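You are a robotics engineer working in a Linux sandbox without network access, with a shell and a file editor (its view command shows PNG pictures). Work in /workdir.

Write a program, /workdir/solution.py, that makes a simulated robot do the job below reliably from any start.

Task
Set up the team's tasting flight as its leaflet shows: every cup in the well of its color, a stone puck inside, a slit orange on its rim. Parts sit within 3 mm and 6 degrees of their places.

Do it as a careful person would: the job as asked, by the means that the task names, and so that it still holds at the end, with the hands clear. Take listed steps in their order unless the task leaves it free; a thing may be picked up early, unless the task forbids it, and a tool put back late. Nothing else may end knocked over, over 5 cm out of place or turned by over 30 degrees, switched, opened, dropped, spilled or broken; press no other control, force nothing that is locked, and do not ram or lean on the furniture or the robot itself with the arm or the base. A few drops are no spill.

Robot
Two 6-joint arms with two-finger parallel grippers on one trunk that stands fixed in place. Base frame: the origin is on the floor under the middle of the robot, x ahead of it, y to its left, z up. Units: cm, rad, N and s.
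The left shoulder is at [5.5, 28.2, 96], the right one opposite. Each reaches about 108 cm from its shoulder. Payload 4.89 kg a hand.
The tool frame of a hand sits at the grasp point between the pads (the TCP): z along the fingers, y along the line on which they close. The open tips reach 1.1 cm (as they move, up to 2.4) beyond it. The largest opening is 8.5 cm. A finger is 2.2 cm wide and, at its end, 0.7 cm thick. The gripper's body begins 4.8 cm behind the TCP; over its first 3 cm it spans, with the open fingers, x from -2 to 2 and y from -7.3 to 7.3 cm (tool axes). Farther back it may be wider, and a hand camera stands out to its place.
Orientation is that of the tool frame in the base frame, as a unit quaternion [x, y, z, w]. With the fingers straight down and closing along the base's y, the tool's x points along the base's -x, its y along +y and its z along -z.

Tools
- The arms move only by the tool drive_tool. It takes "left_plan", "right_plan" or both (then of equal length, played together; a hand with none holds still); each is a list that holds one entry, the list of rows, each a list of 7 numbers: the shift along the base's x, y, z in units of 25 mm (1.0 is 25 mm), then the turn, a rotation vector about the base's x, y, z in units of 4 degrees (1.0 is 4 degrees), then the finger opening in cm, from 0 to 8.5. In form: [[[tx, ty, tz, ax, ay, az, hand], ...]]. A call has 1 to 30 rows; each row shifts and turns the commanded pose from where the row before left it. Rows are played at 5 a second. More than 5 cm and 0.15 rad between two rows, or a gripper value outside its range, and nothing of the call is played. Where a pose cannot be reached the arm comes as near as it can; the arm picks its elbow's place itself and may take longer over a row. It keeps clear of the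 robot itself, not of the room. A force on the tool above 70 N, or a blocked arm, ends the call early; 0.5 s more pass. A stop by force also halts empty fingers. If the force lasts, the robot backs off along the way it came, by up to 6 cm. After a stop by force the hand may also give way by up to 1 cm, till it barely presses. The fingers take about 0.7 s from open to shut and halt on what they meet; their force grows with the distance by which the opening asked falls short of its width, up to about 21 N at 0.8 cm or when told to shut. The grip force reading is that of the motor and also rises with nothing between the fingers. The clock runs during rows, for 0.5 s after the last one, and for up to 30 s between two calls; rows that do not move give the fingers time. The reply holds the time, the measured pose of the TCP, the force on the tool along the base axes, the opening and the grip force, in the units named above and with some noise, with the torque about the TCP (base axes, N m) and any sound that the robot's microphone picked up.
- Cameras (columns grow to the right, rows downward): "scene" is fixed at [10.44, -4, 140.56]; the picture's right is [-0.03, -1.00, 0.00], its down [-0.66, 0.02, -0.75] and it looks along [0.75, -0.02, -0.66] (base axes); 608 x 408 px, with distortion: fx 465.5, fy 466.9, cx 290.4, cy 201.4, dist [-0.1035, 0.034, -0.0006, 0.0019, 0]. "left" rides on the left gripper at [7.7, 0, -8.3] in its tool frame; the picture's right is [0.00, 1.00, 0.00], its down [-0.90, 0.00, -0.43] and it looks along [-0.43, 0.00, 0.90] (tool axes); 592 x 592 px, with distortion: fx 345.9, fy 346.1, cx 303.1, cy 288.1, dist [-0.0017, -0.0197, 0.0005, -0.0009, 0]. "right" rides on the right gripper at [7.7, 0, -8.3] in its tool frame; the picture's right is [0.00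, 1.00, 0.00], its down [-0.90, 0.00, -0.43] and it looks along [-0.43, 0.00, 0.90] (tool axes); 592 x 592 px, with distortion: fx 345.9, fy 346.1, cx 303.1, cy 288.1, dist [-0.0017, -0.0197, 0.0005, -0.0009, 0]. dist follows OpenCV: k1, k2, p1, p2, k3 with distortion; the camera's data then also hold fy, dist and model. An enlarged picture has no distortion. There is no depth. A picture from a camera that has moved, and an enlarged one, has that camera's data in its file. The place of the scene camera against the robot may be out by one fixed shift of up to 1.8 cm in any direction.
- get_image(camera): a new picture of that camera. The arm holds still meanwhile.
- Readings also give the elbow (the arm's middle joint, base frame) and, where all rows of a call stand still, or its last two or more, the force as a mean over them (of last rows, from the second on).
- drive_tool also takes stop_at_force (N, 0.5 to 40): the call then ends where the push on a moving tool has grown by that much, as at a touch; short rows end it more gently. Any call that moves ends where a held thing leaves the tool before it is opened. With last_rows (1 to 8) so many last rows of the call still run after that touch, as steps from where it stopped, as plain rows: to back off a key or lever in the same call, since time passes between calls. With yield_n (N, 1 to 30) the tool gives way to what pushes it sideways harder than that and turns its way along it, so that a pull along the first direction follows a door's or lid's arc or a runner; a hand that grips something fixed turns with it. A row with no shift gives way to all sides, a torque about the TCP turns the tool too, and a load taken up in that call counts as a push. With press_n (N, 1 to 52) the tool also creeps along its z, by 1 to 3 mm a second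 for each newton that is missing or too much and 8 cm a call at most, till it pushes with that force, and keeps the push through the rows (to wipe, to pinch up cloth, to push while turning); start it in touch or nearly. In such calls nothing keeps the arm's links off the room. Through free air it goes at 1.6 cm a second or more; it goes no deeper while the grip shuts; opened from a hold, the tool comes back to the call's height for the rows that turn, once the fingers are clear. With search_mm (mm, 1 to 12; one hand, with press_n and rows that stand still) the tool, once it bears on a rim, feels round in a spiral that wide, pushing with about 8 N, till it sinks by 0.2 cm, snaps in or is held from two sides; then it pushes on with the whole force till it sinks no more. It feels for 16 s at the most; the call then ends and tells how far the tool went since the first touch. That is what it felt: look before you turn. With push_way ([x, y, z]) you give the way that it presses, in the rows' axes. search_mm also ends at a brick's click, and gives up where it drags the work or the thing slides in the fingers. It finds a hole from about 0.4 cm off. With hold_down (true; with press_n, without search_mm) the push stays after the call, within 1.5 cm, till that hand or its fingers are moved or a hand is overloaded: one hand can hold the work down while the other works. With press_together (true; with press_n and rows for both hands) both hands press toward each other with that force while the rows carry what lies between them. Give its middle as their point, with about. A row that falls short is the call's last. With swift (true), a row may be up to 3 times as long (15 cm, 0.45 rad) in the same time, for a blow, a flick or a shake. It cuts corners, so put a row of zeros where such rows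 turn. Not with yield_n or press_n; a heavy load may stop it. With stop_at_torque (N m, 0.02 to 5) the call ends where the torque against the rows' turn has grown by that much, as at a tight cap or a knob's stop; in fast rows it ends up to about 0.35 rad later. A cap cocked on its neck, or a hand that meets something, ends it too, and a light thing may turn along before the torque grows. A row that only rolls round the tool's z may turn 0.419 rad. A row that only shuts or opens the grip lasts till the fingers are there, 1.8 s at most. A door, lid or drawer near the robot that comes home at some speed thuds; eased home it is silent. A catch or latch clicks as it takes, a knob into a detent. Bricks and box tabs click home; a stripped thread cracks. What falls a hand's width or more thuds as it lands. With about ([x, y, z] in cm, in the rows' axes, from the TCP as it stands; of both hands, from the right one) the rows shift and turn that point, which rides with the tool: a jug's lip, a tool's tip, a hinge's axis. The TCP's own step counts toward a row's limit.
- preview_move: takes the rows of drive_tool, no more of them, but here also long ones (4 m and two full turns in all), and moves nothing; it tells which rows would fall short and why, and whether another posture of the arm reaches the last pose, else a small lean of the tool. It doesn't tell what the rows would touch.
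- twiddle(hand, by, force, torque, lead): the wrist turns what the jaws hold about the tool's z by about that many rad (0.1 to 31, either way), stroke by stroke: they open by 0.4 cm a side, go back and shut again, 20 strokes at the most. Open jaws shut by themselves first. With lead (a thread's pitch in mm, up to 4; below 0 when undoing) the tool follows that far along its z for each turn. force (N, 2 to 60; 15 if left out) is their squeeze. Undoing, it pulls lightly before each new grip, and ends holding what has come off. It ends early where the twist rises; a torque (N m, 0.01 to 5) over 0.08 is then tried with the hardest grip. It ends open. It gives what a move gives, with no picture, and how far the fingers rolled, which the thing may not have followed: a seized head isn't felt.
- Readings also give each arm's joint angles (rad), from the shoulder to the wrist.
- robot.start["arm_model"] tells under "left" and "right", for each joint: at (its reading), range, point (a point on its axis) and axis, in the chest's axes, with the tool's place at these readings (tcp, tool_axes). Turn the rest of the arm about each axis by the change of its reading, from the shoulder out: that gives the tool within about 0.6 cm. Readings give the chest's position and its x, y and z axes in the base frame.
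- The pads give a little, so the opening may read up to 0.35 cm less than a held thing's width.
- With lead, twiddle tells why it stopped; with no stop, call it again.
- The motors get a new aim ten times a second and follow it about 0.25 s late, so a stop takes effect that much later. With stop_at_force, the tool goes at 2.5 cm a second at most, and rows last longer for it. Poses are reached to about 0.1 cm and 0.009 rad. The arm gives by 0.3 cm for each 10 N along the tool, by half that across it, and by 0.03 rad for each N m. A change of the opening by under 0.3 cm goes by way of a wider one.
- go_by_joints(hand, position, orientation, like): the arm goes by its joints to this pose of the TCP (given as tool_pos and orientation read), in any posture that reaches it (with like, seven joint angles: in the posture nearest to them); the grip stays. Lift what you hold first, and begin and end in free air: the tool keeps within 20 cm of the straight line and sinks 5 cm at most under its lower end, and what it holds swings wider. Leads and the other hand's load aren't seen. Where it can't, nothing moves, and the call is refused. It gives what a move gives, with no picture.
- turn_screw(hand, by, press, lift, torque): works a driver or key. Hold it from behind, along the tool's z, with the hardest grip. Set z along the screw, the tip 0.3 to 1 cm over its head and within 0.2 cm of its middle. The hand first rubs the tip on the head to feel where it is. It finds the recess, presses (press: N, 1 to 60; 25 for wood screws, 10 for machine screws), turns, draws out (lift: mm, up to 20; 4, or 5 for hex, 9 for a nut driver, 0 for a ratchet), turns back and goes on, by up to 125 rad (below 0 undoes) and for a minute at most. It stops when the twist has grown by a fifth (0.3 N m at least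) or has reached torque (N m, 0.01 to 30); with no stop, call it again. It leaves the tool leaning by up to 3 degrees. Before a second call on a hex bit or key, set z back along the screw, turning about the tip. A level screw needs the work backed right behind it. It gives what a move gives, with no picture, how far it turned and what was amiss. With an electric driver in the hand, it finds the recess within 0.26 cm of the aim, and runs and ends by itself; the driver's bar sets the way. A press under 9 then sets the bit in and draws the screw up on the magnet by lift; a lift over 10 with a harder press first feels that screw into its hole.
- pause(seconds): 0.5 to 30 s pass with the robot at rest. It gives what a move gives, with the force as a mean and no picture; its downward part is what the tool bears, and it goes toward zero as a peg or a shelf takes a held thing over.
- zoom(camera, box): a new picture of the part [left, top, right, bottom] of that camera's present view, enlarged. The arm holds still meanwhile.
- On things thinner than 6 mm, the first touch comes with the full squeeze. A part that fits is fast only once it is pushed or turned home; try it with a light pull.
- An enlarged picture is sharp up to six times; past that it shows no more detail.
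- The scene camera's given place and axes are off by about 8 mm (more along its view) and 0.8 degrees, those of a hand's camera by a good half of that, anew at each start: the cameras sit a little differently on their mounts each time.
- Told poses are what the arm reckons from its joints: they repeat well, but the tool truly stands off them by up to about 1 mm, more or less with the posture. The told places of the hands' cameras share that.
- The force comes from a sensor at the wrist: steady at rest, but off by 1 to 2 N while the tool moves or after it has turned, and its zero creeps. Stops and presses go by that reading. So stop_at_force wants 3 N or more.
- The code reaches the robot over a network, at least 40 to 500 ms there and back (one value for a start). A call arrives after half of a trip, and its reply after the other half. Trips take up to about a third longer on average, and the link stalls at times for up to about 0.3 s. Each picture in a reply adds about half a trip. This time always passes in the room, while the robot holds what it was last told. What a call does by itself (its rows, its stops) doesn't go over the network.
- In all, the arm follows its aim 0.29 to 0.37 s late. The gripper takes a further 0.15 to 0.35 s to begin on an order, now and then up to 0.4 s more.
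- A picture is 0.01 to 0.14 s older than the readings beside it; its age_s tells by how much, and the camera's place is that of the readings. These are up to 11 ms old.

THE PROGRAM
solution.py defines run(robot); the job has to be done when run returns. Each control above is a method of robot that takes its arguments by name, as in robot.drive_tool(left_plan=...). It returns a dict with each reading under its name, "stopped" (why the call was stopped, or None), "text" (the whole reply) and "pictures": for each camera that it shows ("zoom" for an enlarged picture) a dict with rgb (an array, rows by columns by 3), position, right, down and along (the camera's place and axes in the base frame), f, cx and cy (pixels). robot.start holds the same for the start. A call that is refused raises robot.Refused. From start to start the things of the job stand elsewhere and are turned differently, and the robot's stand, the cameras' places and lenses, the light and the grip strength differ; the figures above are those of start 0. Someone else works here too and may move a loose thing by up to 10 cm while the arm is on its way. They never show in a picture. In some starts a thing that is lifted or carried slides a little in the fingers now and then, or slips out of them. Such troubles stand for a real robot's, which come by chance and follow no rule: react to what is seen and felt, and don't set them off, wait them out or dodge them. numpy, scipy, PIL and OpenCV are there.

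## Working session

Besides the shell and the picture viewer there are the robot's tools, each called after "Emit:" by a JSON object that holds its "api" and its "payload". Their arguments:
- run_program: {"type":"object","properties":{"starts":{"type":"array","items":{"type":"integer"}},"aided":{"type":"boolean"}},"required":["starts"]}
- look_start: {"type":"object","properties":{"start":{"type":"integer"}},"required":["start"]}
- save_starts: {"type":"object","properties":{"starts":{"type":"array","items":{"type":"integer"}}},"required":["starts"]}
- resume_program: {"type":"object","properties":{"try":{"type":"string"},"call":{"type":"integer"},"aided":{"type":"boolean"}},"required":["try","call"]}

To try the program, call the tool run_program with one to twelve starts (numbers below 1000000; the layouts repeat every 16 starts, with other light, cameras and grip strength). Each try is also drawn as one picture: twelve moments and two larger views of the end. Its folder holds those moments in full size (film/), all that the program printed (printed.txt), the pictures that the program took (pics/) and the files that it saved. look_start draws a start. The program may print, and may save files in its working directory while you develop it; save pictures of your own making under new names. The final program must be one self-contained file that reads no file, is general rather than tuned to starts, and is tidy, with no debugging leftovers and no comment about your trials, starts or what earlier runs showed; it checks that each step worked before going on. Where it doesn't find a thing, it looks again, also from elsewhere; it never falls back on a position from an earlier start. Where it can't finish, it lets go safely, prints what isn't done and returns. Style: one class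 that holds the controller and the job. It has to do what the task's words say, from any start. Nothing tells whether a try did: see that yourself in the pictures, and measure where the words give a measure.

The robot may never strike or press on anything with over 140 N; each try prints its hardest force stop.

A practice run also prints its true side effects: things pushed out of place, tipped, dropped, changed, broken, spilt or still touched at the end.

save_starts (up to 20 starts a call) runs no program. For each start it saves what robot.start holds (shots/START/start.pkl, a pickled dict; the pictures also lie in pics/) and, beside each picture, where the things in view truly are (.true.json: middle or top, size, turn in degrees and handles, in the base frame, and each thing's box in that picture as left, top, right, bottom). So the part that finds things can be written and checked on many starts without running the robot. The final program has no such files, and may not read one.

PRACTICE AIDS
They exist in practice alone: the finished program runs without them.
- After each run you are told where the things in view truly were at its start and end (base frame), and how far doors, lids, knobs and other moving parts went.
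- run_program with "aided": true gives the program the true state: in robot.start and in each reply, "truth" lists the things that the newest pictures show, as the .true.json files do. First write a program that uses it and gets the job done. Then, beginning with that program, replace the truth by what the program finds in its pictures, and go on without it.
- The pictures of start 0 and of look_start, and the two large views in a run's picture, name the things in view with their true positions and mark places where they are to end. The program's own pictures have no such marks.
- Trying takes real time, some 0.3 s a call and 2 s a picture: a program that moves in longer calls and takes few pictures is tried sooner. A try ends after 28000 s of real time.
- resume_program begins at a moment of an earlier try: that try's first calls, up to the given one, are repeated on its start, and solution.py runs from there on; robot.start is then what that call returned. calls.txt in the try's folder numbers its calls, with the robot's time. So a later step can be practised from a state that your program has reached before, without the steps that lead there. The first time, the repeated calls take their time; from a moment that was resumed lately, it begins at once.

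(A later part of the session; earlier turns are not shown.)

Emit:
{"api": "run_program", "payload": {"starts": [1,3,4,7,8,10,15,18,21,22,27,28], "aided": true}}

```text
start 1: the program ran to its end; ended at 147 s after 70 calls; force stops 0; side effects: tf cup2 is still touched; picture: runs/012_start1/film.png
truly, at the start (base frame, cm): red tasting cup middle [96.5, 2.3, 76.8], turned -131.0 degrees; chilling stone puck middle [66.2, -4.3, 74.8], turned -71.0 degrees; orange half-wheel middle [81.7, -24.3, 75.9], turned 52.0 degrees; yellow tasting cup middle [77.9, 22.0, 76.8], turned -65.0 degrees; chilling stone puck middle [57.2, 5.7, 74.8], turned 47.0 degrees; orange half-wheel middle [85.2, -27.0, 75.9], turned 52.0 degrees; green tasting cup middle [103.4, -2.1, 76.8], turned -27.0 degrees; chilling stone puck middle [64.3, -11.2, 74.8], turned -14.0 degrees; orange half-wheel middle [88.7, -29.7, 75.9], turned 52.0 degrees; pink tasting cup middle [86.2, 15.2, 76.8], turned -49.0 degrees; chilling stone puck middle [50.2, 8.9, 74.8], turned 72.0 degrees; orange half-wheel middle [92.2, -32.3, 75.9], turned 52.0 degrees; blue tasting cup middle [91.1, 8.9, 76.8], turned -23.0 degrees; chilling stone puck middle [73.2, -11.9, 74.8], turned 96.0 degrees; orange half-wheel middle [95.6, -35.0, 75.9], turned 52.0 degrees
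truly, at the end (base frame, cm): red tasting cup middle [69.5, 8.5, 77.7], turned -131.0 degrees; chilling stone puck middle [66.2, -4.3, 74.8], turned -71.0 degrees; orange half-wheel middle [81.7, -24.3, 75.9], turned 52.0 degrees; yellow tasting cup middle [77.9, 22.0, 76.8], turned -65.0 degrees; chilling stone puck middle [57.2, 5.7, 74.8], turned 47.0 degrees; orange half-wheel middle [85.2, -27.0, 75.9], turned 52.0 degrees; green tasting cup middle [81.3, -3.5, 78.2], turned -18.0 degrees; chilling stone puck middle [64.3, -11.2, 74.8], turned -14.0 degrees; orange half-wheel middle [88.7, -29.7, 75.9], turned 52.0 degrees; pink tasting cup middle [86.2, 15.2, 76.8], turned -49.0 degrees; chilling stone puck middle [50.2, 8.9, 74.8], turned 72.0 degrees; orange half-wheel middle [92.2, -32.3, 75.9], turned 52.0 degrees; blue tasting cup middle [93.3, -15.2, 77.7], turned -30.0 degrees; chilling stone puck middle [73.2, -11.9, 74.8], turned 96.0 degrees; orange half-wheel middle [95.6, -35.0, 75.9], turned 52.0 degrees; hockey stick serving board middle [84.8, -2.5, 74.9], turned -45.0 degrees
the cup did not go into its well

    {"cup": self.put_cup, "puck": self.put_puck, "orange": self.put_orange}[kind](plan, well)
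    ~~~~~~~~~~~~~~~~~~~~~~~~~~~~~~~~~~~~~~~~~~~~~~~~~~~~~~~~~~~~~~~~~~~~~~~~~~~~~^^^^^^^^^^^^
  File "solution.py", line 1083, in put_cup
    raise Trouble("the cup did not go into its well")
<run_path>.Trouble: the cup did not go into its well

During handling of the above exception, another exception occurred:

Traceback (most recent call last):
  File "solution.py", line 1254, in run
    flight.work()
    ~~~~~~~~~~~^^
  File "solution.py", line 1183, in work
    self.recover()
    ~~~~~~~~~~~~^^
  File "solution.py", line 1163, in recover
    raise RuntimeError("holding")
RuntimeError: holding

calls 70 time 146.7

start 3: the program ran to its end; ended at 144 s after 65 calls; force stops 0; side effects: tf cup4 is still touched; picture: runs/012_start3/film.png
truly, at the start (base frame, cm): red tasting cup middle [78.6, -14.1, 76.8], turned 7.0 degrees; chilling stone puck middle [71.1, -4.3, 74.8], turned 28.0 degrees; orange half-wheel middle [84.2, -21.5, 75.9], turned 47.0 degrees; yellow tasting cup middle [78.5, 25.3, 76.8], turned 71.0 degrees; chilling stone puck middle [63.2, 1.7, 74.8], turned -112.0 degrees; orange half-wheel middle [87.4, -24.5, 75.9], turned 47.0 degrees; green tasting cup middle [102.6, -1.1, 76.8], turned -104.0 degrees; chilling stone puck middle [55.6, 7.7, 74.8], turned 92.0 degrees; orange half-wheel middle [90.6, -27.5, 75.9], turned 47.0 degrees; pink tasting cup middle [85.2, 15.5, 76.8], turned -96.0 degrees; chilling stone puck middle [72.9, -9.9, 74.8], turned 41.0 degrees; orange half-wheel middle [93.8, -30.5, 75.9], turned 47.0 degrees; blue tasting cup middle [92.8, 8.0, 76.8], turned -67.0 degrees; chilling stone puck middle [72.9, -18.0, 74.8], turned -140.0 degrees; orange half-wheel middle [96.9, -33.6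, 75.9], turned 47.0 degrees; garnish rest middle [90.6, -27.5, 74.6], turned -43.0 degrees
truly, at the end (base frame, cm): red tasting cup middle [78.6, -14.1, 76.8], turned 7.0 degrees; chilling stone puck middle [71.1, -4.3, 74.8], turned 28.0 degrees; orange half-wheel middle [84.2, -21.5, 75.9], turned 47.0 degrees; yellow tasting cup middle [78.5, 25.3, 76.8], turned 71.0 degrees; chilling stone puck middle [63.2, 1.7, 74.8], turned -112.0 degrees; orange half-wheel middle [87.4, -24.5, 75.9], turned 47.0 degrees; green tasting cup middle [81.3, -3.6, 77.7], turned -92.0 degrees; chilling stone puck middle [55.6, 7.7, 74.8], turned 92.0 degrees; orange half-wheel middle [90.6, -27.5, 75.9], turned 47.0 degrees; pink tasting cup middle [85.2, 15.5, 76.8], turned -96.0 degrees; chilling stone puck middle [72.9, -9.9, 74.8], turned 41.0 degrees; orange half-wheel middle [93.8, -30.5, 75.9], turned 47.0 degrees; blue tasting cup middle [93.3, -15.5, 77.7], turned -72.0 degrees; chilling stone puck middle [72.9, -18.0, 74.8], turned -140.0 degrees; orange half-wheel middle [96.9, -33.6, 75.9], turned 47.0 degrees; hockey stick serving board middle [84.8, -2.6, 74.9], turned -45.0 degrees
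the placed cup is not where it should be
the cup did not go into its well

    {"cup": self.put_cup, "puck": self.put_puck, "orange": self.put_orange}[kind](plan, well)
    ~~~~~~~~~~~~~~~~~~~~~~~~~~~~~~~~~~~~~~~~~~~~~~~~~~~~~~~~~~~~~~~~~~~~~~~~~~~~~^^^^^^^^^^^^
  File "solution.py", line 1083, in put_cup
    raise Trouble("the cup did not go into its well")
<run_path>.Trouble: the cup did not go into its well

During handling of the above exception, another exception occurred:

Traceback (most recent call last):
  File "solution.py", line 1254, in run
    flight.work()
    ~~~~~~~~~~~^^
  File "solution.py", line 1183, in work
    self.recover()
    ~~~~~~~~~~~~^^
  File "solution.py", line 1163, in recover
    raise RuntimeError("holding")
RuntimeError: holding

calls 65 time 143.2

start 4: the program ran to its end; ended at 283 s after 125 calls; force stops 0; side effects: tf rock3 is still touched; picture: runs/012_start4/film.png
truly, at the start (base frame, cm): red tasting cup middle [83.7, -4.3, 76.8], turned 13.0 degrees; chilling stone puck middle [48.5, 17.4, 74.8], turned -43.0 degrees; orange half-wheel middle [70.5, -32.2, 75.9], turned 52.0 degrees; yellow tasting cup middle [36.9, 0.5, 76.8], turned -56.0 degrees; chilling stone puck middle [61.6, 19.7, 74.8], turned -30.0 degrees; orange half-wheel middle [74.0, -34.9, 75.9], turned 52.0 degrees; green tasting cup middle [95.5, -16.4, 76.8], turned -106.0 degrees; chilling stone puck middle [62.9, -18.7, 74.8], turned 148.0 degrees; orange half-wheel middle [77.4, -37.7, 75.9], turned 52.0 degrees; pink tasting cup middle [50.9, -15.3, 76.8], turned -127.0 degrees; chilling stone puck middle [56.6, -20.5, 74.8], turned -61.0 degrees; orange half-wheel middle [80.9, -40.4, 75.9], turned 52.0 degrees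; blue tasting cup middle [74.7, 7.8, 76.8], turned 17.0 degrees; chilling stone puck middle [67.1, -24.0, 74.8], turned 29.0 degrees; orange half-wheel middle [84.4, -43.1, 75.9], turned 52.0 degrees; garnish rest middle [77.4, -37.7, 74.6], turned -38.0 degrees
truly, at the end (base frame, cm): red tasting cup middle [58.4, -1.6, 77.7], turned 23.0 degrees; chilling stone puck middle [48.5, 17.4, 74.8], turned -43.0 degrees; orange half-wheel middle [70.5, -32.2, 75.9], turned 52.0 degrees; yellow tasting cup middle [64.2, -7.5, 77.7], turned -45.0 degrees; orange half-wheel middle [74.0, -34.9, 75.9], turned 52.0 degrees; green tasting cup middle [70.3, -13.5, 77.7], turned -106.0 degrees; chilling stone puck middle [62.9, -18.7, 74.8], turned 148.0 degrees; orange half-wheel middle [77.4, -37.7, 75.9], turned 52.0 degrees; pink tasting cup middle [76.2, -19.4, 77.7], turned -137.0 degrees; chilling stone puck middle [69.7, -6.3, 82.2], turned -51.0 degrees; orange half-wheel middle [80.9, -40.4, 75.9], turned 52.0 degrees; blue tasting cup middle [82.1, -25.5, 77.7], turned -3.0 degrees; chilling stone puck middle [67.1, -24.0, 74.8], turned 29.0 degrees; orange half-wheel middle [84.4, -43.1, 75.9], turned 52.0 degrees; hockey stick serving board middle [73.7, -12.6, 74.9], turned -45.0 degrees; tasting flight leaflet middle [97.2, 8.0, 87.3], turned -46.0 degrees
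the placed cup is not where it should be
the cup is not where it should be
 1049, in approach
    cup.pose = self.sight(view, rim_outline, cup.pose, [0.4, 0.4, 0, 0, 0], "cup")
               ~~~~~~~~~~^^^^^^^^^^^^^^^^^^^^^^^^^^^^^^^^^^^^^^^^^^^^^^^^^^^^^^^^^
  File "solution.py", line 1002, in sight
    raise Trouble(f"the {what} is not where it should be")
<run_path>.Trouble: the cup is not where it should be

During handling of the above exception, another exception occurred:

Traceback (most recent call last):
  File "solution.py", line 1254, in run
    flight.work()
    ~~~~~~~~~~~^^
  File "solution.py", line 1183, in work
    self.recover()
    ~~~~~~~~~~~~^^
  File "solution.py", line 1163, in recover
    raise RuntimeError("holding")
RuntimeError: holding

calls 125 time 282.2

start 7: the program ran to its end; ended at 538 s after 230 calls; force stops 0; side effects: tf orange3 is still touched; picture: runs/012_start7/film.png
truly, at the start (base frame, cm): red tasting cup middle [90.5, -2.5, 76.8], turned 128.0 degrees; chilling stone puck middle [52.9, 20.6, 74.8], turned 19.0 degrees; orange half-wheel middle [80.2, -31.5, 75.9], turned 44.0 degrees; yellow tasting cup middle [50.7, -0.6, 76.8], turned -22.0 degrees; chilling stone puck middle [50.1, 15.6, 74.8], turned -146.0 degrees; orange half-wheel middle [83.3, -34.6, 75.9], turned 44.0 degrees; green tasting cup middle [97.2, -5.9, 76.8], turned 48.0 degrees; chilling stone puck middle [64.9, -14.0, 74.8], turned -76.0 degrees; orange half-wheel middle [86.3, -37.8, 75.9], turned 44.0 degrees; pink tasting cup middle [76.0, 9.4, 76.8], turned -59.0 degrees; chilling stone puck middle [45.5, 5.9, 74.8], turned -6.0 degrees; orange half-wheel middle [89.4, -41.0, 75.9], turned 44.0 degrees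; blue tasting cup middle [84.5, 5.0, 76.8], turned 19.0 degrees; chilling stone puck middle [69.5, -19.0, 74.8], turned -171.0 degrees; orange half-wheel middle [92.4, -44.1, 75.9], turned 44.0 degrees; hockey stick serving board middle [77.7, -9.7, 74.9], turned -45.0 degrees
truly, at the end (base frame, cm): red tasting cup middle [62.4, 1.3, 77.7], turned 128.0 degrees; chilling stone puck middle [68.4, -4.5, 77.1], turned 1.0 degrees; orange half-wheel middle [80.2, -31.5, 75.9], turned 44.0 degrees; yellow tasting cup middle [68.3, -4.6, 77.7], turned -22.0 degrees; chilling stone puck middle [74.3, -10.5, 77.1], turned -174.0 degrees; orange half-wheel middle [83.3, -34.6, 75.9], turned 44.0 degrees; green tasting cup middle [74.3, -10.5, 77.7], turned 48.0 degrees; chilling stone puck middle [86.2, -22.5, 77.1], turned -89.0 degrees; pink tasting cup middle [80.1, -16.6, 77.7], turned -79.0 degrees; chilling stone puck middle [62.5, 1.4, 77.1], turned -18.0 degrees; orange half-wheel middle [82.5, -16.2, 81.7], turned 10.0 degrees; blue tasting cup middle [86.2, -22.4, 77.7], turned 0.0 degrees; chilling stone puck middle [80.1, -16.6, 77.1], turned -172.0 degrees; hockey stick serving board middle [77.7, -9.7, 74.9], turned -45.0 degrees; garnish rest middle [86.3, -37.8, 74.6], turned -46.0 degrees; tasting flight leaflet middle [101.5, 13.4, 87.3], turned -39.0 degrees
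the orange did not go onto the rim
cup": self.put_cup, "puck": self.put_puck, "orange": self.put_orange}[kind](plan, well)
    ~~~~~~~~~~~~~~~~~~~~~~~~~~~~~~~~~~~~~~~~~~~~~~~~~~~~~~~~~~~~~~~~~~~~~~~~~~~~~^^^^^^^^^^^^
  File "solution.py", line 1138, in put_orange
    raise Trouble("the orange did not go onto the rim")
<run_path>.Trouble: the orange did not go onto the rim

During handling of the above exception, another exception occurred:

Traceback (most recent call last):
  File "solution.py", line 1254, in run
    flight.work()
    ~~~~~~~~~~~^^
  File "solution.py", line 1183, in work
    self.recover()
    ~~~~~~~~~~~~^^
  File "solution.py", line 1163, in recover
    raise RuntimeError("holding")
RuntimeError: holding

calls 230 time 537.5

start 8: the program ran to its end; ended at 328 s after 154 calls; force stops 0; side effects: tf rock3 is still touched; picture: runs/012_start8/film.png
truly, at the start (base frame, cm): red tasting cup middle [88.6, -6.0, 76.8], turned -17.0 degrees; chilling stone puck middle [45.9, -6.3, 74.8], turned -24.0 degrees; orange half-wheel middle [77.6, -29.7, 75.9], turned 44.0 degrees; yellow tasting cup middle [67.4, -17.9, 76.8], turned -24.0 degrees; chilling stone puck middle [74.4, 27.5, 74.8], turned -174.0 degrees; orange half-wheel middle [80.7, -32.8, 75.9], turned 44.0 degrees; green tasting cup middle [104.0, -18.4, 76.8], turned 136.0 degrees; chilling stone puck middle [45.2, 7.3, 74.8], turned -116.0 degrees; orange half-wheel middle [83.8, -36.0, 75.9], turned 44.0 degrees; pink tasting cup middle [75.6, 7.7, 76.8], turned -44.0 degrees; chilling stone puck middle [56.5, -11.9, 74.8], turned 115.0 degrees; orange half-wheel middle [86.8, -39.1, 75.9], turned 44.0 degrees; blue tasting cup middle [84.5, 1.6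, 76.8], turned -53.0 degrees; chilling stone puck middle [62.8, -23.4, 74.8], turned 123.0 degrees; orange half-wheel middle [89.9, -42.3, 75.9], turned 44.0 degrees; garnish rest middle [83.8, -36.0, 74.6], turned -46.0 degrees
truly, at the end (base frame, cm): red tasting cup middle [62.0, 1.4, 77.7], turned -6.0 degrees; chilling stone puck middle [62.0, 1.4, 77.1], turned -30.0 degrees; orange half-wheel middle [77.6, -29.7, 75.9], turned 44.0 degrees; yellow tasting cup middle [67.8, -4.5, 77.7], turned -13.0 degrees; chilling stone puck middle [74.4, 27.5, 74.8], turned -174.0 degrees; orange half-wheel middle [80.7, -32.8, 75.9], turned 44.0 degrees; green tasting cup middle [73.9, -10.4, 77.7], turned 146.0 degrees; chilling stone puck middle [79.7, -16.5, 77.1], turned -144.0 degrees; orange half-wheel middle [83.8, -36.0, 75.9], turned 44.0 degrees; pink tasting cup middle [79.7, -16.5, 77.7], turned -46.0 degrees; chilling stone puck middle [73.4, -2.9, 82.3], turned 115.0 degrees; orange half-wheel middle [86.8, -39.1, 75.9], turned 44.0 degrees; blue tasting cup middle [85.8, -22.4, 77.7], turned -73.0 degrees; chilling stone puck middle [62.8, -23.4, 74.8], turned 123.0 degrees; orange half-wheel middle [89.9, -42.3, 75.9], turned 44.0 degrees; hockey stick serving board middle [77.3, -9.6, 74.9], turned -45.0 degrees
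the placed cup is not where it should be
the cup is not where it should be
 1049, in approach
    cup.pose = self.sight(view, rim_outline, cup.pose, [0.4, 0.4, 0, 0, 0], "cup")
               ~~~~~~~~~~^^^^^^^^^^^^^^^^^^^^^^^^^^^^^^^^^^^^^^^^^^^^^^^^^^^^^^^^^
  File "solution.py", line 1002, in sight
    raise Trouble(f"the {what} is not where it should be")
<run_path>.Trouble: the cup is not where it should be

During handling of the above exception, another exception occurred:

Traceback (most recent call last):
  File "solution.py", line 1254, in run
    flight.work()
    ~~~~~~~~~~~^^
  File "solution.py", line 1183, in work
    self.recover()
    ~~~~~~~~~~~~^^
  File "solution.py", line 1163, in recover
    raise RuntimeError("holding")
RuntimeError: holding

calls 154 time 327.9

start 10: the program ran to its end; ended at 608 s after 295 calls; force stops 0; side effects: tf orange1 is still touched; picture: runs/012_start10/film.png
truly, at the start (base frame, cm): red tasting cup middle [93.6, -4.1, 76.8], turned -63.0 degrees; chilling stone puck middle [94.8, 25.2, 74.8], turned -66.0 degrees; orange half-wheel middle [67.1, -7.8, 75.9], turned 6.0 degrees; yellow tasting cup middle [66.0, 17.5, 76.8], turned 148.0 degrees; chilling stone puck middle [66.0, 36.3, 74.8], turned -98.0 degrees; orange half-wheel middle [67.6, -12.2, 75.9], turned 6.0 degrees; green tasting cup middle [92.8, -18.6, 76.8], turned -69.0 degrees; chilling stone puck middle [63.7, -0.6, 74.8], turned 144.0 degrees; orange half-wheel middle [68.0, -16.6, 75.9], turned 6.0 degrees; pink tasting cup middle [94.2, 11.0, 76.8], turned -85.0 degrees; chilling stone puck middle [66.7, 8.2, 74.8], turned 34.0 degrees; orange half-wheel middle [68.4, -20.9, 75.9], turned 6.0 degrees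; blue tasting cup middle [70.7, 0.2, 76.8], turned 110.0 degrees; chilling stone puck middle [63.8, 24.4, 74.8], turned -4.0 degrees; orange half-wheel middle [68.9, -25.3, 75.9], turned 6.0 degrees; garnish rest middle [68.0, -16.6, 74.6], turned -84.0 degrees
truly, at the end (base frame, cm): red tasting cup middle [80.0, 16.9, 77.7], turned -53.0 degrees; chilling stone puck middle [79.7, -1.0, 77.8], turned -8.0 degrees; orange half-wheel middle [67.1, -7.8, 75.9], turned 6.0 degrees; yellow tasting cup middle [79.9, 8.4, 77.7], turned 140.0 degrees; chilling stone puck middle [80.0, 8.4, 77.1], turned -114.0 degrees; orange half-wheel middle [82.1, 15.5, 80.4], turned -35.0 degrees; green tasting cup middle [79.8, 0.0, 77.7], turned -50.0 degrees; chilling stone puck middle [79.8, -8.3, 77.1], turned 148.0 degrees; orange half-wheel middle [82.0, -9.7, 80.3], turned -35.0 degrees; pink tasting cup middle [79.9, -8.3, 77.7], turned -104.0 degrees; chilling stone puck middle [79.9, -16.8, 77.1], turned 25.0 degrees; orange half-wheel middle [82.1, -18.1, 80.3], turned -35.0 degrees; blue tasting cup middle [80.0, -16.8, 77.7], turned 101.0 degrees; chilling stone puck middle [80.1, 16.8, 77.1], turned -13.0 degrees; orange half-wheel middle [68.9, -25.3, 75.9], turned 6.0 degrees; hockey stick serving board middle [83.0, -1.8, 74.9], turned -90.0 degrees
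the placed cup is not where it should be
the left hand did not arrive (stopped in row 9 (left hand): the held thing left the tool; the commanded pose is now the measured one)
the puck is not where it should be
the placed puck is not where it should be
the orange did not go onto the rim
cup": self.put_cup, "puck": self.put_puck, "orange": self.put_orange}[kind](plan, well)
    ~~~~~~~~~~~~~~~~~~~~~~~~~~~~~~~~~~~~~~~~~~~~~~~~~~~~~~~~~~~~~~~~~~~~~~~~~~~~~^^^^^^^^^^^^
  File "solution.py", line 1138, in put_orange
    raise Trouble("the orange did not go onto the rim")
<run_path>.Trouble: the orange did not go onto the rim

During handling of the above exception, another exception occurred:

Traceback (most recent call last):
  File "solution.py", line 1254, in run
    flight.work()
    ~~~~~~~~~~~^^
  File "solution.py", line 1183, in work
    self.recover()
    ~~~~~~~~~~~~^^
  File "solution.py", line 1163, in recover
    raise RuntimeError("holding")
RuntimeError: holding

calls 295 time 607.6

start 15: the program ran to its end; ended at 577 s after 274 calls; force stops 0; side effects: tf orange1 is still touched; picture: runs/012_start15/film.png
truly, at the start (base frame, cm): red tasting cup middle [75.6, 60.9, 76.8], turned -17.0 degrees; chilling stone puck middle [55.5, 31.8, 74.8], turned 29.0 degrees; orange half-wheel middle [79.9, 33.9, 75.9], turned 81.0 degrees; yellow tasting cup middle [28.8, 31.8, 76.8], turned -30.0 degrees; chilling stone puck middle [42.5, 36.2, 74.8], turned -123.0 degrees; orange half-wheel middle [84.3, 33.2, 75.9], turned 81.0 degrees; green tasting cup middle [87.8, 61.3, 76.8], turned 9.0 degrees; chilling stone puck middle [69.4, 30.4, 74.8], turned 29.0 degrees; orange half-wheel middle [88.6, 32.5, 75.9], turned 81.0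 degrees; pink tasting cup middle [51.5, 60.5, 76.8], turned 8.0 degrees; chilling stone puck middle [43.1, 30.3, 74.8], turned -58.0 degrees; orange half-wheel middle [93.0, 31.8, 75.9], turned 81.0 degrees; blue tasting cup middle [65.3, 61.8, 76.8], turned 46.0 degrees; chilling stone puck middle [63.5, 34.4, 74.8], turned 15.0 degrees; orange half-wheel middle [97.3, 31.1, 75.9], turned 81.0 degrees
truly, at the end (base frame, cm): red tasting cup middle [48.0, 45.1, 77.7], turned -17.0 degrees; chilling stone puck middle [65.0, 45.2, 77.1], turned 47.0 degrees; orange half-wheel middle [79.9, 33.9, 75.9], turned 81.0 degrees; yellow tasting cup middle [56.5, 45.0, 77.7], turned -21.0 degrees; chilling stone puck middle [48.0, 45.1, 77.1], turned -108.0 degrees; orange half-wheel middle [66.2, 47.1, 80.3], turned 57.0 degrees; green tasting cup middle [64.8, 45.0, 77.7], turned -1.0 degrees; chilling stone puck middle [56.5, 45.0, 77.1], turned 58.0 degrees; orange half-wheel middle [82.9, 47.0, 80.3], turned 57.0 degrees; pink tasting cup middle [73.2, 44.8, 77.7], turned -5.0 degrees; chilling stone puck middle [81.6, 44.9, 77.1], turned -44.0 degrees; orange half-wheel middle [93.0, 31.8, 75.9], turned 81.0 degrees; blue tasting cup middle [81.6, 44.9, 77.7], turned 26.0 degrees; chilling stone puck middle [73.1, 44.7, 77.1], turned 16.0 degrees; orange half-wheel middle [97.3, 31.1, 75.9], turned 81.0 degrees; hockey stick serving board middle [66.6, 48.0, 74.9], turned 0.0 degrees
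the placed cup is not where it should be
the left hand did not arrive (stopped in row 8 (left hand): the held thing left the tool; the commanded pose is now the measured one)
the orange did not go onto the rim
cup": self.put_cup, "puck": self.put_puck, "orange": self.put_orange}[kind](plan, well)
    ~~~~~~~~~~~~~~~~~~~~~~~~~~~~~~~~~~~~~~~~~~~~~~~~~~~~~~~~~~~~~~~~~~~~~~~~~~~~~^^^^^^^^^^^^
  File "solution.py", line 1138, in put_orange
    raise Trouble("the orange did not go onto the rim")
<run_path>.Trouble: the orange did not go onto the rim

During handling of the above exception, another exception occurred:

Traceback (most recent call last):
  File "solution.py", line 1254, in run
    flight.work()
    ~~~~~~~~~~~^^
  File "solution.py", line 1183, in work
    self.recover()
    ~~~~~~~~~~~~^^
  File "solution.py", line 1163, in recover
    raise RuntimeError("holding")
RuntimeError: holding

calls 274 time 576.4

start 18: the program ran to its end; ended at 503 s after 220 calls; force stops 0; side effects: tf orange0 is still touched; picture: runs/012_start18/film.png
truly, at the start (base frame, cm): red tasting cup middle [86.4, -8.2, 76.8], turned -26.0 degrees; chilling stone puck middle [38.6, -0.1, 74.8], turned 51.0 degrees; orange half-wheel middle [69.0, -30.1, 75.9], turned 39.0 degrees; yellow tasting cup middle [65.5, 16.2, 76.8], turned 12.0 degrees; chilling stone puck middle [40.9, 7.7, 74.8], turned 85.0 degrees; orange half-wheel middle [71.8, -33.5, 75.9], turned 39.0 degrees; green tasting cup middle [98.5, -19.4, 76.8], turned 48.0 degrees; chilling stone puck middle [64.6, -24.4, 74.8], turned 150.0 degrees; orange half-wheel middle [74.5, -36.9, 75.9], turned 39.0 degrees; pink tasting cup middle [74.1, 7.0, 76.8], turned -139.0 degrees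; chilling stone puck middle [46.5, -12.5, 74.8], turned 97.0 degrees; orange half-wheel middle [77.3, -40.4, 75.9], turned 39.0 degrees; blue tasting cup middle [80.4, -0.5, 76.8], turned -43.0 degrees; chilling stone puck middle [56.2, -12.4, 74.8], turned 81.0 degrees; orange half-wheel middle [80.1, -43.8, 75.9], turned 39.0 degrees; garnish rest middle [74.5, -36.9, 74.6], turned -51.0 degrees
truly, at the end (base frame, cm): red tasting cup middle [58.8, -2.0, 77.7], turned -16.0 degrees; chilling stone puck middle [64.7, -8.1, 77.1], turned 31.0 degrees; orange half-wheel middle [84.4, -26.0, 80.4], turned 9.0 degrees; yellow tasting cup middle [64.6, -8.1, 77.7], turned -9.0 degrees; chilling stone puck middle [58.9, -2.0, 77.1], turned 87.0 degrees; orange half-wheel middle [71.8, -33.5, 75.9], turned 39.0 degrees; green tasting cup middle [70.4, -14.1, 77.7], turned 56.0 degrees; chilling stone puck middle [70.5, -14.1, 77.1], turned 155.0 degrees; orange half-wheel middle [74.5, -36.9, 75.9], turned 39.0 degrees; pink tasting cup middle [76.0, -20.3, 77.7], turned -157.0 degrees; chilling stone puck middle [82.0, -26.4, 77.1], turned 84.0 degrees; orange half-wheel middle [77.3, -40.4, 75.9], turned 39.0 degrees; blue tasting cup middle [81.9, -26.4, 77.7], turned -63.0 degrees; chilling stone puck middle [76.0, -20.2, 77.1], turned 61.0 degrees; orange half-wheel middle [80.0, -43.8, 75.9], turned 39.0 degrees; hockey stick serving board middle [73.8, -13.4, 74.9], turned -47.0 degrees
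the placed cup is not where it should be
the orange did not go onto the rim
cup": self.put_cup, "puck": self.put_puck, "orange": self.put_orange}[kind](plan, well)
    ~~~~~~~~~~~~~~~~~~~~~~~~~~~~~~~~~~~~~~~~~~~~~~~~~~~~~~~~~~~~~~~~~~~~~~~~~~~~~^^^^^^^^^^^^
  File "solution.py", line 1138, in put_orange
    raise Trouble("the orange did not go onto the rim")
<run_path>.Trouble: the orange did not go onto the rim

During handling of the above exception, another exception occurred:

Traceback (most recent call last):
  File "solution.py", line 1254, in run
    flight.work()
    ~~~~~~~~~~~^^
  File "solution.py", line 1183, in work
    self.recover()
    ~~~~~~~~~~~~^^
  File "solution.py", line 1163, in recover
    raise RuntimeError("holding")
RuntimeError: holding

calls 220 time 502.2

start 21: the program ran to its end; ended at 312 s after 156 calls; force stops 0; side effects: tf rock1 is still touched; picture: runs/012_start21/film.png
truly, at the start (base frame, cm): red tasting cup middle [80.6, 2.0, 76.8], turned -26.0 degrees; chilling stone puck middle [45.5, 5.6, 74.8], turned -66.0 degrees; orange half-wheel middle [77.6, -30.7, 75.9], turned 50.0 degrees; yellow tasting cup middle [48.5, 0.0, 76.8], turned -46.0 degrees; chilling stone puck middle [49.3, -9.4, 74.8], turned -131.0 degrees; orange half-wheel middle [81.0, -33.5, 75.9], turned 50.0 degrees; green tasting cup middle [91.7, -6.4, 76.8], turned -130.0 degrees; chilling stone puck middle [60.1, -22.4, 74.8], turned 57.0 degrees; orange half-wheel middle [84.4, -36.4, 75.9], turned 50.0 degrees; pink tasting cup middle [66.3, 21.5, 76.8], turned 128.0 degrees; chilling stone puck middle [72.6, -21.6, 74.8], turned 101.0 degrees; orange half-wheel middle [87.7, -39.2, 75.9], turned 50.0 degrees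; blue tasting cup middle [58.6, -11.7, 76.8], turned -165.0 degrees; chilling stone puck middle [68.5, -17.2, 74.8], turned -84.0 degrees; orange half-wheel middle [91.1, -42.0, 75.9], turned 50.0 degrees; hockey stick serving board middle [77.7, -9.7, 74.9], turned -45.0 degrees
truly, at the end (base frame, cm): red tasting cup middle [61.9, 1.6, 77.7], turned -36.0 degrees; chilling stone puck middle [79.9, -16.1, 77.1], turned -84.0 degrees; orange half-wheel middle [77.6, -30.7, 75.9], turned 50.0 degrees; yellow tasting cup middle [67.7, -4.3, 77.7], turned -40.0 degrees; chilling stone puck middle [91.6, -22.4, 82.3], turned -151.0 degrees; orange half-wheel middle [81.0, -33.5, 75.9], turned 50.0 degrees; green tasting cup middle [73.8, -10.3, 77.7], turned -130.0 degrees; chilling stone puck middle [61.9, 1.6, 77.1], turned 78.0 degrees; orange half-wheel middle [84.4, -36.4, 75.9], turned 50.0 degrees; pink tasting cup middle [79.8, -16.2, 77.7], turned 99.0 degrees; chilling stone puck middle [72.6, -21.6, 74.8], turned 101.0 degrees; orange half-wheel middle [87.7, -39.2, 75.9], turned 50.0 degrees; blue tasting cup middle [85.7, -22.1, 77.7], turned -175.0 degrees; chilling stone puck middle [68.5, -17.2, 74.8], turned -84.0 degrees; orange half-wheel middle [91.1, -42.0, 75.9], turned 50.0 degrees; hockey stick serving board middle [77.2, -9.4, 74.9], turned -45.0 degrees
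the placed cup is not where it should be
the cup is not where it should be
 1049, in approach
    cup.pose = self.sight(view, rim_outline, cup.pose, [0.4, 0.4, 0, 0, 0], "cup")
               ~~~~~~~~~~^^^^^^^^^^^^^^^^^^^^^^^^^^^^^^^^^^^^^^^^^^^^^^^^^^^^^^^^^
  File "solution.py", line 1002, in sight
    raise Trouble(f"the {what} is not where it should be")
<run_path>.Trouble: the cup is not where it should be

During handling of the above exception, another exception occurred:

Traceback (most recent call last):
  File "solution.py", line 1254, in run
    flight.work()
    ~~~~~~~~~~~^^
  File "solution.py", line 1183, in work
    self.recover()
    ~~~~~~~~~~~~^^
  File "solution.py", line 1163, in recover
    raise RuntimeError("holding")
RuntimeError: holding

calls 156 time 312.2

start 22: the program ran to its end; ended at 497 s after 234 calls; force stops 0; side effects: tf orange1 is still touched; picture: runs/012_start22/film.png
truly, at the start (base frame, cm): red tasting cup middle [85.0, -6.5, 76.8], turned -23.0 degrees; chilling stone puck middle [53.8, -13.5, 74.8], turned -162.0 degrees; orange half-wheel middle [75.1, -33.3, 75.9], turned 45.0 degrees; yellow tasting cup middle [39.6, 8.8, 76.8], turned 6.0 degrees; chilling stone puck middle [47.0, -3.0, 74.8], turned 178.0 degrees; orange half-wheel middle [78.2, -36.5, 75.9], turned 45.0 degrees; green tasting cup middle [92.7, -12.9, 76.8], turned -32.0 degrees; chilling stone puck middle [71.4, 9.6, 74.8], turned 60.0 degrees; orange half-wheel middle [81.3, -39.6, 75.9], turned 45.0 degrees; pink tasting cup middle [80.1, 3.3, 76.8], turned -78.0 degrees; chilling stone puck middle [72.0, -40.5, 74.8], turned 177.0 degrees; orange half-wheel middle [84.4, -42.7, 75.9], turned 45.0 degrees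; blue tasting cup middle [66.9, -27.1, 76.8], turned -47.0 degrees; chilling stone puck middle [51.9, -7.6, 74.8], turned -130.0 degrees; orange half-wheel middle [87.5, -45.9, 75.9], turned 45.0 degrees; hockey stick serving board middle [74.2, -13.2, 74.9], turned -45.0 degrees
truly, at the end (base frame, cm): red tasting cup middle [59.0, -2.1, 77.7], turned -13.0 degrees; chilling stone puck middle [59.5, -1.4, 77.8], turned 150.0 degrees; orange half-wheel middle [85.1, -25.6, 80.3], turned 9.0 degrees; yellow tasting cup middle [64.9, -8.2, 77.7], turned 6.0 degrees; chilling stone puck middle [76.6, -20.2, 77.1], turned 150.0 degrees; orange half-wheel middle [79.1, -19.7, 80.4], turned 9.0 degrees; green tasting cup middle [70.8, -14.0, 77.7], turned -33.0 degrees; chilling stone puck middle [64.9, -8.1, 77.1], turned 60.0 degrees; orange half-wheel middle [81.3, -39.6, 75.9], turned 45.0 degrees; pink tasting cup middle [76.6, -20.1, 77.7], turned -88.0 degrees; chilling stone puck middle [82.7, -26.0, 77.1], turned -175.0 degrees; orange half-wheel middle [84.4, -42.7, 75.9], turned 45.0 degrees; blue tasting cup middle [82.7, -26.0, 77.7], turned -47.0 degrees; chilling stone puck middle [70.9, -14.1, 77.1], turned -129.0 degrees; orange half-wheel middle [87.5, -45.9, 75.9], turned 45.0 degrees; hockey stick serving board middle [74.2, -13.2, 74.9], turned -45.0 degrees
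the placed puck is not where it should be
the orange did not go onto the rim
cup": self.put_cup, "puck": self.put_puck, "orange": self.put_orange}[kind](plan, well)
    ~~~~~~~~~~~~~~~~~~~~~~~~~~~~~~~~~~~~~~~~~~~~~~~~~~~~~~~~~~~~~~~~~~~~~~~~~~~~~^^^^^^^^^^^^
  File "solution.py", line 1138, in put_orange
    raise Trouble("the orange did not go onto the rim")
<run_path>.Trouble: the orange did not go onto the rim

During handling of the above exception, another exception occurred:

Traceback (most recent call last):
  File "solution.py", line 1254, in run
    flight.work()
    ~~~~~~~~~~~^^
  File "solution.py", line 1183, in work
    self.recover()
    ~~~~~~~~~~~~^^
  File "solution.py", line 1163, in recover
    raise RuntimeError("holding")
RuntimeError: holding

calls 234 time 496.8

start 27: the program ran to its end; ended at 349 s after 158 calls; force stops 0; side effects: tf rock1 is still touched; picture: runs/012_start27/film.png
truly, at the start (base frame, cm): red tasting cup middle [91.5, -7.6, 76.8], turned 156.0 degrees; chilling stone puck middle [46.3, 12.7, 74.8], turned -173.0 degrees; orange half-wheel middle [73.4, -31.3, 75.9], turned 32.0 degrees; yellow tasting cup middle [68.8, 13.4, 76.8], turned -48.0 degrees; chilling stone puck middle [45.0, -4.0, 74.8], turned 46.0 degrees; orange half-wheel middle [75.8, -35.0, 75.9], turned 32.0 degrees; green tasting cup middle [100.8, -19.8, 76.8], turned 177.0 degrees; chilling stone puck middle [56.7, -21.3, 74.8], turned -98.0 degrees; orange half-wheel middle [78.2, -38.7, 75.9], turned 32.0 degrees; pink tasting cup middle [72.5, 6.4, 76.8], turned 150.0 degrees; chilling stone puck middle [51.9, -6.6, 74.8], turned 157.0 degrees; orange half-wheel middle [80.5, -42.4, 75.9], turned 32.0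 degrees; blue tasting cup middle [81.8, -1.0, 76.8], turned -109.0 degrees; chilling stone puck middle [69.2, -25.9, 74.8], turned -34.0 degrees; orange half-wheel middle [82.9, -46.2, 75.9], turned 32.0 degrees; tasting flight leaflet middle [96.4, 11.8, 87.3], turned -45.0 degrees
truly, at the end (base frame, cm): red tasting cup middle [58.0, -2.0, 77.7], turned 169.0 degrees; orange half-wheel middle [73.4, -31.3, 75.9], turned 32.0 degrees; yellow tasting cup middle [64.0, -7.9, 77.7], turned -57.0 degrees; chilling stone puck middle [76.0, -13.2, 82.2], turned 26.0 degrees; orange half-wheel middle [75.8, -35.0, 75.9], turned 32.0 degrees; green tasting cup middle [70.0, -13.8, 77.7], turned -172.0 degrees; chilling stone puck middle [76.0, -19.7, 77.1], turned -94.0 degrees; orange half-wheel middle [78.2, -38.7, 75.9], turned 32.0 degrees; pink tasting cup middle [76.0, -19.7, 77.7], turned 129.0 degrees; chilling stone puck middle [51.9, -6.6, 74.8], turned 157.0 degrees; orange half-wheel middle [80.5, -42.4, 75.9], turned 32.0 degrees; blue tasting cup middle [81.9, -25.7, 77.7], turned -119.0 degrees; chilling stone puck middle [69.2, -25.9, 74.8], turned -34.0 degrees; orange half-wheel middle [82.9, -46.2, 75.9], turned 32.0 degrees; hockey stick serving board middle [73.4, -12.9, 74.9], turned -45.0 degrees; garnish rest middle [78.2, -38.7, 74.6], turned -58.0 degrees
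the placed cup is not where it should be
the placed cup is not where it should be
the cup is not where it should be
 1049, in approach
    cup.pose = self.sight(view, rim_outline, cup.pose, [0.4, 0.4, 0, 0, 0], "cup")
               ~~~~~~~~~~^^^^^^^^^^^^^^^^^^^^^^^^^^^^^^^^^^^^^^^^^^^^^^^^^^^^^^^^^
  File "solution.py", line 1002, in sight
    raise Trouble(f"the {what} is not where it should be")
<run_path>.Trouble: the cup is not where it should be

During handling of the above exception, another exception occurred:

Traceback (most recent call last):
  File "solution.py", line 1254, in run
    flight.work()
    ~~~~~~~~~~~^^
  File "solution.py", line 1183, in work
    self.recover()
    ~~~~~~~~~~~~^^
  File "solution.py", line 1163, in recover
    raise RuntimeError("holding")
RuntimeError: holding

calls 158 time 348.2

start 28: the program ran to its end; ended at 432 s after 208 calls; force stops 0; side effects: tf orange1 is still touched; picture: runs/012_start28/film.png
truly, at the start (base frame, cm): red tasting cup middle [93.4, -0.5, 76.8], turned -74.0 degrees; chilling stone puck middle [45.4, 8.6, 74.8], turned 3.0 degrees; orange half-wheel middle [80.7, -25.5, 75.9], turned 49.0 degrees; yellow tasting cup middle [72.0, 23.5, 76.8], turned 158.0 degrees; chilling stone puck middle [55.1, -3.3, 74.8], turned 9.0 degrees; orange half-wheel middle [84.0, -28.4, 75.9], turned 49.0 degrees; green tasting cup middle [97.0, -8.4, 76.8], turned -42.0 degrees; chilling stone puck middle [62.2, -2.8, 74.8], turned 56.0 degrees; orange half-wheel middle [87.3, -31.3, 75.9], turned 49.0 degrees; pink tasting cup middle [77.1, 16.6, 76.8], turned -168.0 degrees; chilling stone puck middle [53.6, 4.0, 74.8], turned 28.0 degrees; orange half-wheel middle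 [90.6, -34.2, 75.9], turned 49.0 degrees; blue tasting cup middle [84.5, 5.4, 76.8], turned -51.0 degrees; chilling stone puck middle [73.6, -23.0, 74.8], turned -20.0 degrees; orange half-wheel middle [93.9, -37.1, 75.9], turned 49.0 degrees; tasting flight leaflet middle [106.4, 12.2, 87.3], turned -46.0 degrees
truly, at the end (base frame, cm): red tasting cup middle [66.2, 5.3, 77.7], turned -64.0 degrees; chilling stone puck middle [83.8, -12.9, 77.1], turned -18.0 degrees; orange half-wheel middle [80.7, -25.5, 75.9], turned 49.0 degrees; yellow tasting cup middle [72.1, -0.8, 77.7], turned 138.0 degrees; chilling stone puck middle [66.3, 5.3, 77.1], turned 8.0 degrees; orange half-wheel middle [74.1, -0.4, 81.9], turned 10.0 degrees; green tasting cup middle [78.0, -6.9, 77.7], turned -34.0 degrees; chilling stone puck middle [78.1, -6.9, 77.1], turned 49.0 degrees; orange half-wheel middle [87.3, -31.3, 75.9], turned 49.0 degrees; pink tasting cup middle [83.8, -13.0, 77.7], turned -148.0 degrees; chilling stone puck middle [72.3, -0.7, 77.1], turned 15.0 degrees; orange half-wheel middle [90.6, -34.2, 75.9], turned 49.0 degrees; blue tasting cup middle [89.6, -19.0, 77.7], turned -71.0 degrees; chilling stone puck middle [89.7, -18.9, 77.1], turned -32.0 degrees; orange half-wheel middle [93.9, -37.1, 75.9], turned 49.0 degrees; hockey stick serving board middle [81.4, -6.0, 74.9], turned -46.0 degrees
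the orange did not go onto the rim
cup": self.put_cup, "puck": self.put_puck, "orange": self.put_orange}[kind](plan, well)
    ~~~~~~~~~~~~~~~~~~~~~~~~~~~~~~~~~~~~~~~~~~~~~~~~~~~~~~~~~~~~~~~~~~~~~~~~~~~~~^^^^^^^^^^^^
  File "solution.py", line 1138, in put_orange
    raise Trouble("the orange did not go onto the rim")
<run_path>.Trouble: the orange did not go onto the rim

During handling of the above exception, another exception occurred:

Traceback (most recent call last):
  File "solution.py", line 1254, in run
    flight.work()
    ~~~~~~~~~~~^^
  File "solution.py", line 1183, in work
    self.recover()
    ~~~~~~~~~~~~^^
  File "solution.py", line 1163, in recover
    raise RuntimeError("holding")
RuntimeError: holding

calls 208 time 431.2
```

```bash
cd /workdir; for d in runs/012*; do echo "== $d"; grep -E 'TROUBLE|SLIDE|STOP' $d/trace.txt | grep -v 'changed by as much' | cut -c1-150; done
```

```text
== runs/012_start1
  SLIDE [-0.13 -0.    0.11  0.   -0.44]
  SLIDE [-0.36  0.   -0.12  0.   -4.19]
  SLIDE [ 1.11  0.   -0.93  0.    0.81]
  call 53 STOP it sank and bears again, or is held from two sides; the comm [  93.27  -15.03   81.21 -109.91  -46.23] F[ 0.  -0.2  1.4] gap 5.12
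  SLIDE [ 0.37 -0.   -0.58  0.    0.69]
  SLIDE [ 0.42  0.   -0.78  0.    1.31]
  TROUBLE the cup did not go into its well
== runs/012_start10
  call 52 STOP it sank and bears again, or is held from two sides; the comm [ 79.98  -8.48  79.35 -19.24  20.16] F[-0.3  0.1  1.8] gap 5.15
  call 69 STOP it sank and bears again, or is held from two sides; the comm [79.78  0.07 79.35 40.48 10.26] F[-0.2  1.1  0.3] gap 5.21
  TROUBLE the placed cup is not where it should be
  call 97 STOP it sank and bears again, or is held from two sides; the comm [ 79.93   8.31  79.25 -38.28  -0.25] F[-1.6 -0.2  1.8] gap 5.21
  call 114 STOP it sank and bears again, or is held from two sides; the comm [ 79.95 -16.81  79.11  40.24  -0.24] F[-0.7 -0.1  1. ] gap 5.15
  call 142 STOP the held thing left the tool; the commanded pose is now the  [82.73  9.27 84.26 -8.83 -0.11] F[-0.5 -0.8  0.3] gap 1.82
  TROUBLE the left hand did not arrive (stopped in row 9 (left hand): the held thing left the tool; the commanded pose is now the measured one)
  TROUBLE the puck is not where it should be
  SLIDE [ 0.01  0.   -0.49  0.   -0.81]
  SLIDE [-0.15  0.    0.37  0.    1.69]
  SLIDE [-0.09  0.    0.58  0.   21.56]
  SLIDE [ 0.11  0.   -0.01  0.    3.5 ]
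  TROUBLE the placed puck is not where it should be
  SLIDE [ 0.51 -0.   -1.18  0.    0.  ]
  TROUBLE the orange did not go onto the rim
== runs/012_start15
  call 37 STOP it sank and bears again, or is held from two sides; the comm [ 56.7   45.09  79.25  19.91 -20.37] F[-0.8  0.   1.9] gap 5.16
  call 53 STOP it sank and bears again, or is held from two sides; the comm [81.84 45.08 79.2  10.21  0.25] F[-0.2  0.2  0.7] gap 5.2
  call 69 STOP it sank and bears again, or is held from two sides; the comm [48.19 45.12 79.13 20.15  0.05] F[ 0.1 -0.9  1.6] gap 5.2
  SLIDE [-0.11 -0.   -0.05  0.   -0.5 ]
  TROUBLE the placed cup is not where it should be
  SLIDE [ 0.14 -0.   -0.21  0.    0.06]
  call 146 STOP the held thing left the tool; the commanded pose is now the  [71.44 41.68 84.33  7.   -0.11] F[-0.7 -0.6  0.5] gap 1.76
  TROUBLE the left hand did not arrive (stopped in row 8 (left hand): the held thing left the tool; the commanded pose is now the measured one)
  SLIDE [ 0.14 -0.   -0.2   0.    0.06]
  SLIDE [ 0.12 -0.   -0.2   0.   -0.81]
  SLIDE [ 0.19  0.   -0.19  0.    5.25]
  SLIDE [-0.18  0.    0.36  0.    1.19]
  SLIDE [ 0.1   0.   -0.21  0.   -0.31]
  SLIDE [ 0.47  0.   -1.    0.    0.  ]
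  TROUBLE the orange did not go onto the rim
== runs/012_start18
  call 36 STOP it sank and bears again, or is held from two sides; the comm [ 70.66 -14.13  79.18   9.94  20.13] F[-0.2 -0.4  1.3] gap 5.15
  call 53 STOP it sank and bears again, or is held from two sides; the comm [ 64.71  -8.12  79.22 -30.13  -0.36] F[-0.2  0.2  0.8] gap 5.15
  SLIDE [-0.01 -0.   -0.11  0.   -0.62]
  TROUBLE the placed cup is not where it should be
  call 97 STOP it sank and bears again, or is held from two sides; the comm [ 81.92 -26.44  79.26 -20.04  -0.13] F[-0.1  0.5  1.8] gap 5.15
  SLIDE [ 0.04  0.   -0.09  0.   -0.5 ]
  call 113 STOP it sank and bears again, or is held from two sides; the comm [ 58.8   -1.95  79.17 -39.99   0.15] F[-1.   0.6  1.1] gap 5.15
  SLIDE [ 0.1  -0.   -0.21  0.   -0.72]
  SLIDE [ 0.13 -0.   -0.25  0.   -0.28]
  SLIDE [ 0.1   0.   -0.21  0.   -0.53]
  SLIDE [ 0.1  -0.   -0.24  0.   -0.44]
  SLIDE [ 0.49 -0.   -1.2   0.    0.  ]
  TROUBLE the orange did not go onto the rim
== runs/012_start21
  call 51 STOP it sank and bears again, or is held from two sides; the comm [ 86.07 -22.45  79.15  10.55   0.12] F[-0.3  0.   1.4] gap 5.15
  call 68 STOP it sank and bears again, or is held from two sides; the comm [ 67.66  -4.33  79.26 -28.6    0.22] F[ 0.1 -0.4  0.8] gap 5.15
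  TROUBLE the placed cup is not where it should be
  call 113 STOP it sank and bears again, or is held from two sides; the comm [ 79.78 -16.15  79.26 -69.89   0.09] F[-0.6 -0.5  1.1] gap 5.15
  TROUBLE the cup is not where it should be
== runs/012_start22
  call 36 STOP it sank and bears again, or is held from two sides; the comm [ 70.88 -14.11  79.17   9.78   9.9 ] F[-0.5  0.2  0.9] gap 5.17
  call 52 STOP it sank and bears again, or is held from two sides; the comm [ 82.71 -26.02  79.29   0.23  -0.  ] F[-0.4 -0.2  0.7] gap 5.17
  call 69 STOP it sank and bears again, or is held from two sides; the comm [ 64.93  -8.15  79.27 -30.13  -0.14] F[-0.8  0.4  0.4] gap 5.21
  call 86 STOP it sank and bears again, or is held from two sides; the comm [ 58.93  -2.09  79.15 -29.91   0.17] F[ 0.  -0.7  1.5] gap 5.21
  call 102 STOP it sank and bears again, or is held from two sides; the comm [ 76.71 -20.01  79.25 -50.05   0.16] F[0.1 0.3 0.8] gap 5.21
  TROUBLE the placed puck is not where it should be
  SLIDE [ 0.27 -0.   -0.86  0.    0.  ]
  TROUBLE the orange did not go onto the rim
== runs/012_start27
  call 36 STOP it sank and bears again, or is held from two sides; the comm [ 70.69 -14.13  79.25  20.54  20.2 ] F[-0.3 -0.3  1.2] gap 5.17
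  TROUBLE the placed cup is not where it should be
  TROUBLE the placed cup is not where it should be
  call 107 STOP it sank and bears again, or is held from two sides; the comm [ 75.97 -19.73  79.26  -9.98   0.02] F[-0.7 -0.2  1.1] gap 5.17
  call 123 STOP it sank and bears again, or is held from two sides; the comm [ 81.95 -25.69  79.15 -39.88  -0.11] F[-0.6  0.3  1.8] gap 5.17
  SLIDE [ 0.09  0.   -0.22  0.   -0.09]
  TROUBLE the cup is not where it should be
== runs/012_start28
  SLIDE [ 0.21  0.   -0.14  0.    0.75]
  call 36 STOP it sank and bears again, or is held from two sides; the comm [  78.02   -6.77   79.17 -110.33  -30.01] F[-0.2 -0.2  0.8] gap 5.17
  SLIDE [-0.23 -0.    0.13  0.   -0.31]
  call 83 STOP it sank and bears again, or is held from two sides; the comm [ 83.81 -12.92  79.28 -90.24  -9.98] F[0.8 0.3 1.1] gap 5.2
  call 100 STOP it sank and bears again, or is held from two sides; the comm [ 72.1   -0.75  79.23 -20.04  -0.17] F[-0.2 -0.3  1.2] gap 5.2
  SLIDE [ 0.2  -0.   -0.24  0.    0.31]
  SLIDE [ 0.13  0.   -0.14  0.    4.72]
  SLIDE [-0.28  0.    0.43  0.   -3.97]
  SLIDE [ 0.49 -0.   -1.23  0.   -0.  ]
  SLIDE [ 0.35  0.   -0.85  0.   -0.  ]
  TROUBLE the orange did not go onto the rim
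== runs/012_start3
  SLIDE [ 0.43  0.   -0.78  0.    0.38]
  TROUBLE the placed cup is not where it should be
  SLIDE [ 0.11  0.   -0.15  0.   -0.94]
  call 64 STOP it sank and bears again, or is held from two sides; the comm [  93.24  -15.6    79.24 -150.74  -29.26] F[-0.3  0.4  0.8] gap 5.17
  SLIDE [-0.56  0.    0.46  0.   -0.38]
  TROUBLE the cup did not go into its well
== runs/012_start4
  call 36 STOP it sank and bears again, or is held from two sides; the comm [ 70.85 -14.11  79.22  10.19  20.14] F[-0.5 -0.8  1.9] gap 5.15
  call 53 STOP it sank and bears again, or is held from two sides; the comm [ 64.35  -7.64  79.28 -28.71  -0.05] F[0.1 0.6 1.5] gap 5.21
  TROUBLE the placed cup is not where it should be
  SLIDE [ 0.04  0.   -0.14  0.   -0.38]
  call 80 STOP it sank and bears again, or is held from two sides; the comm [ 82.15 -25.51  79.23   0.34  -0.11] F[-0.2 -0.9  0.7] gap 5.21
  SLIDE [-0.11 -0.    0.07  0.   -0.75]
  SLIDE [-0.03 -0.   -0.1   0.   -0.5 ]
  call 96 STOP it sank and bears again, or is held from two sides; the comm [ 76.31 -19.44  79.25  -9.52   0.13] F[-0.1  0.   0.4] gap 5.21
  call 112 STOP it sank and bears again, or is held from two sides; the comm [ 58.45  -1.62  79.15 -30.02  -0.14] F[-0.2 -0.2  0.9] gap 5.21
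  TROUBLE the cup is not where it should be
== runs/012_start7
  SLIDE [ 0.06 -0.   -0.1   0.    0.25]
  call 54 STOP it sank and bears again, or is held from two sides; the comm [ 74.23 -10.52  79.37  19.75  20.09] F[ 0.  -0.5  1.4] gap 5.17
  call 70 STOP it sank and bears again, or is held from two sides; the comm [ 86.15 -22.43  79.2   10.25  10.02] F[ 0.1 -0.7  0.4] gap 5.17
  call 103 STOP it sank and bears again, or is held from two sides; the comm [ 80.16 -16.49  79.23 -50.31  -0.1 ] F[-0.5  0.2  1. ] gap 5.17
  SLIDE [ 0.17  0.   -0.16  0.    0.03]
  SLIDE [ 0.54  0.   -1.17  0.    0.  ]
  SLIDE [-0.15 -0.    0.37  0.    0.  ]
  TROUBLE the orange did not go onto the rim
== runs/012_start8
  SLIDE [ 0.1   0.   -0.08  0.    0.38]
  call 36 STOP it sank and bears again, or is held from two sides; the comm [  74.27  -10.53   79.28 -149.99  -30.7 ] F[ 0.8 -0.6  1.3] gap 5.11
  SLIDE [-0.23  0.   -0.1   0.   -2.44]
  call 52 STOP it sank and bears again, or is held from two sides; the comm [62.51  1.4  79.23  0.22  9.98] F[ 0.2 -0.1  1.1] gap 5.17
  call 68 STOP it sank and bears again, or is held from two sides; the comm [ 86.25 -22.52  79.27  -0.01  10.33] F[-0.6 -0.1  0.6] gap 5.2
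  call 84 STOP it sank and bears again, or is held from two sides; the comm [68.   -4.51 79.1  12.29  0.32] F[0.4 0.5 0.7] gap 5.17
  SLIDE [-0.14  0.    0.04  0.   -0.94]
  TROUBLE the placed cup is not where it should be
  SLIDE [-0.15 -0.    0.15  0.   -0.87]
  SLIDE [ 0.2   0.   -0.17  0.   -0.12]
  TROUBLE the cup is not where it should be
```

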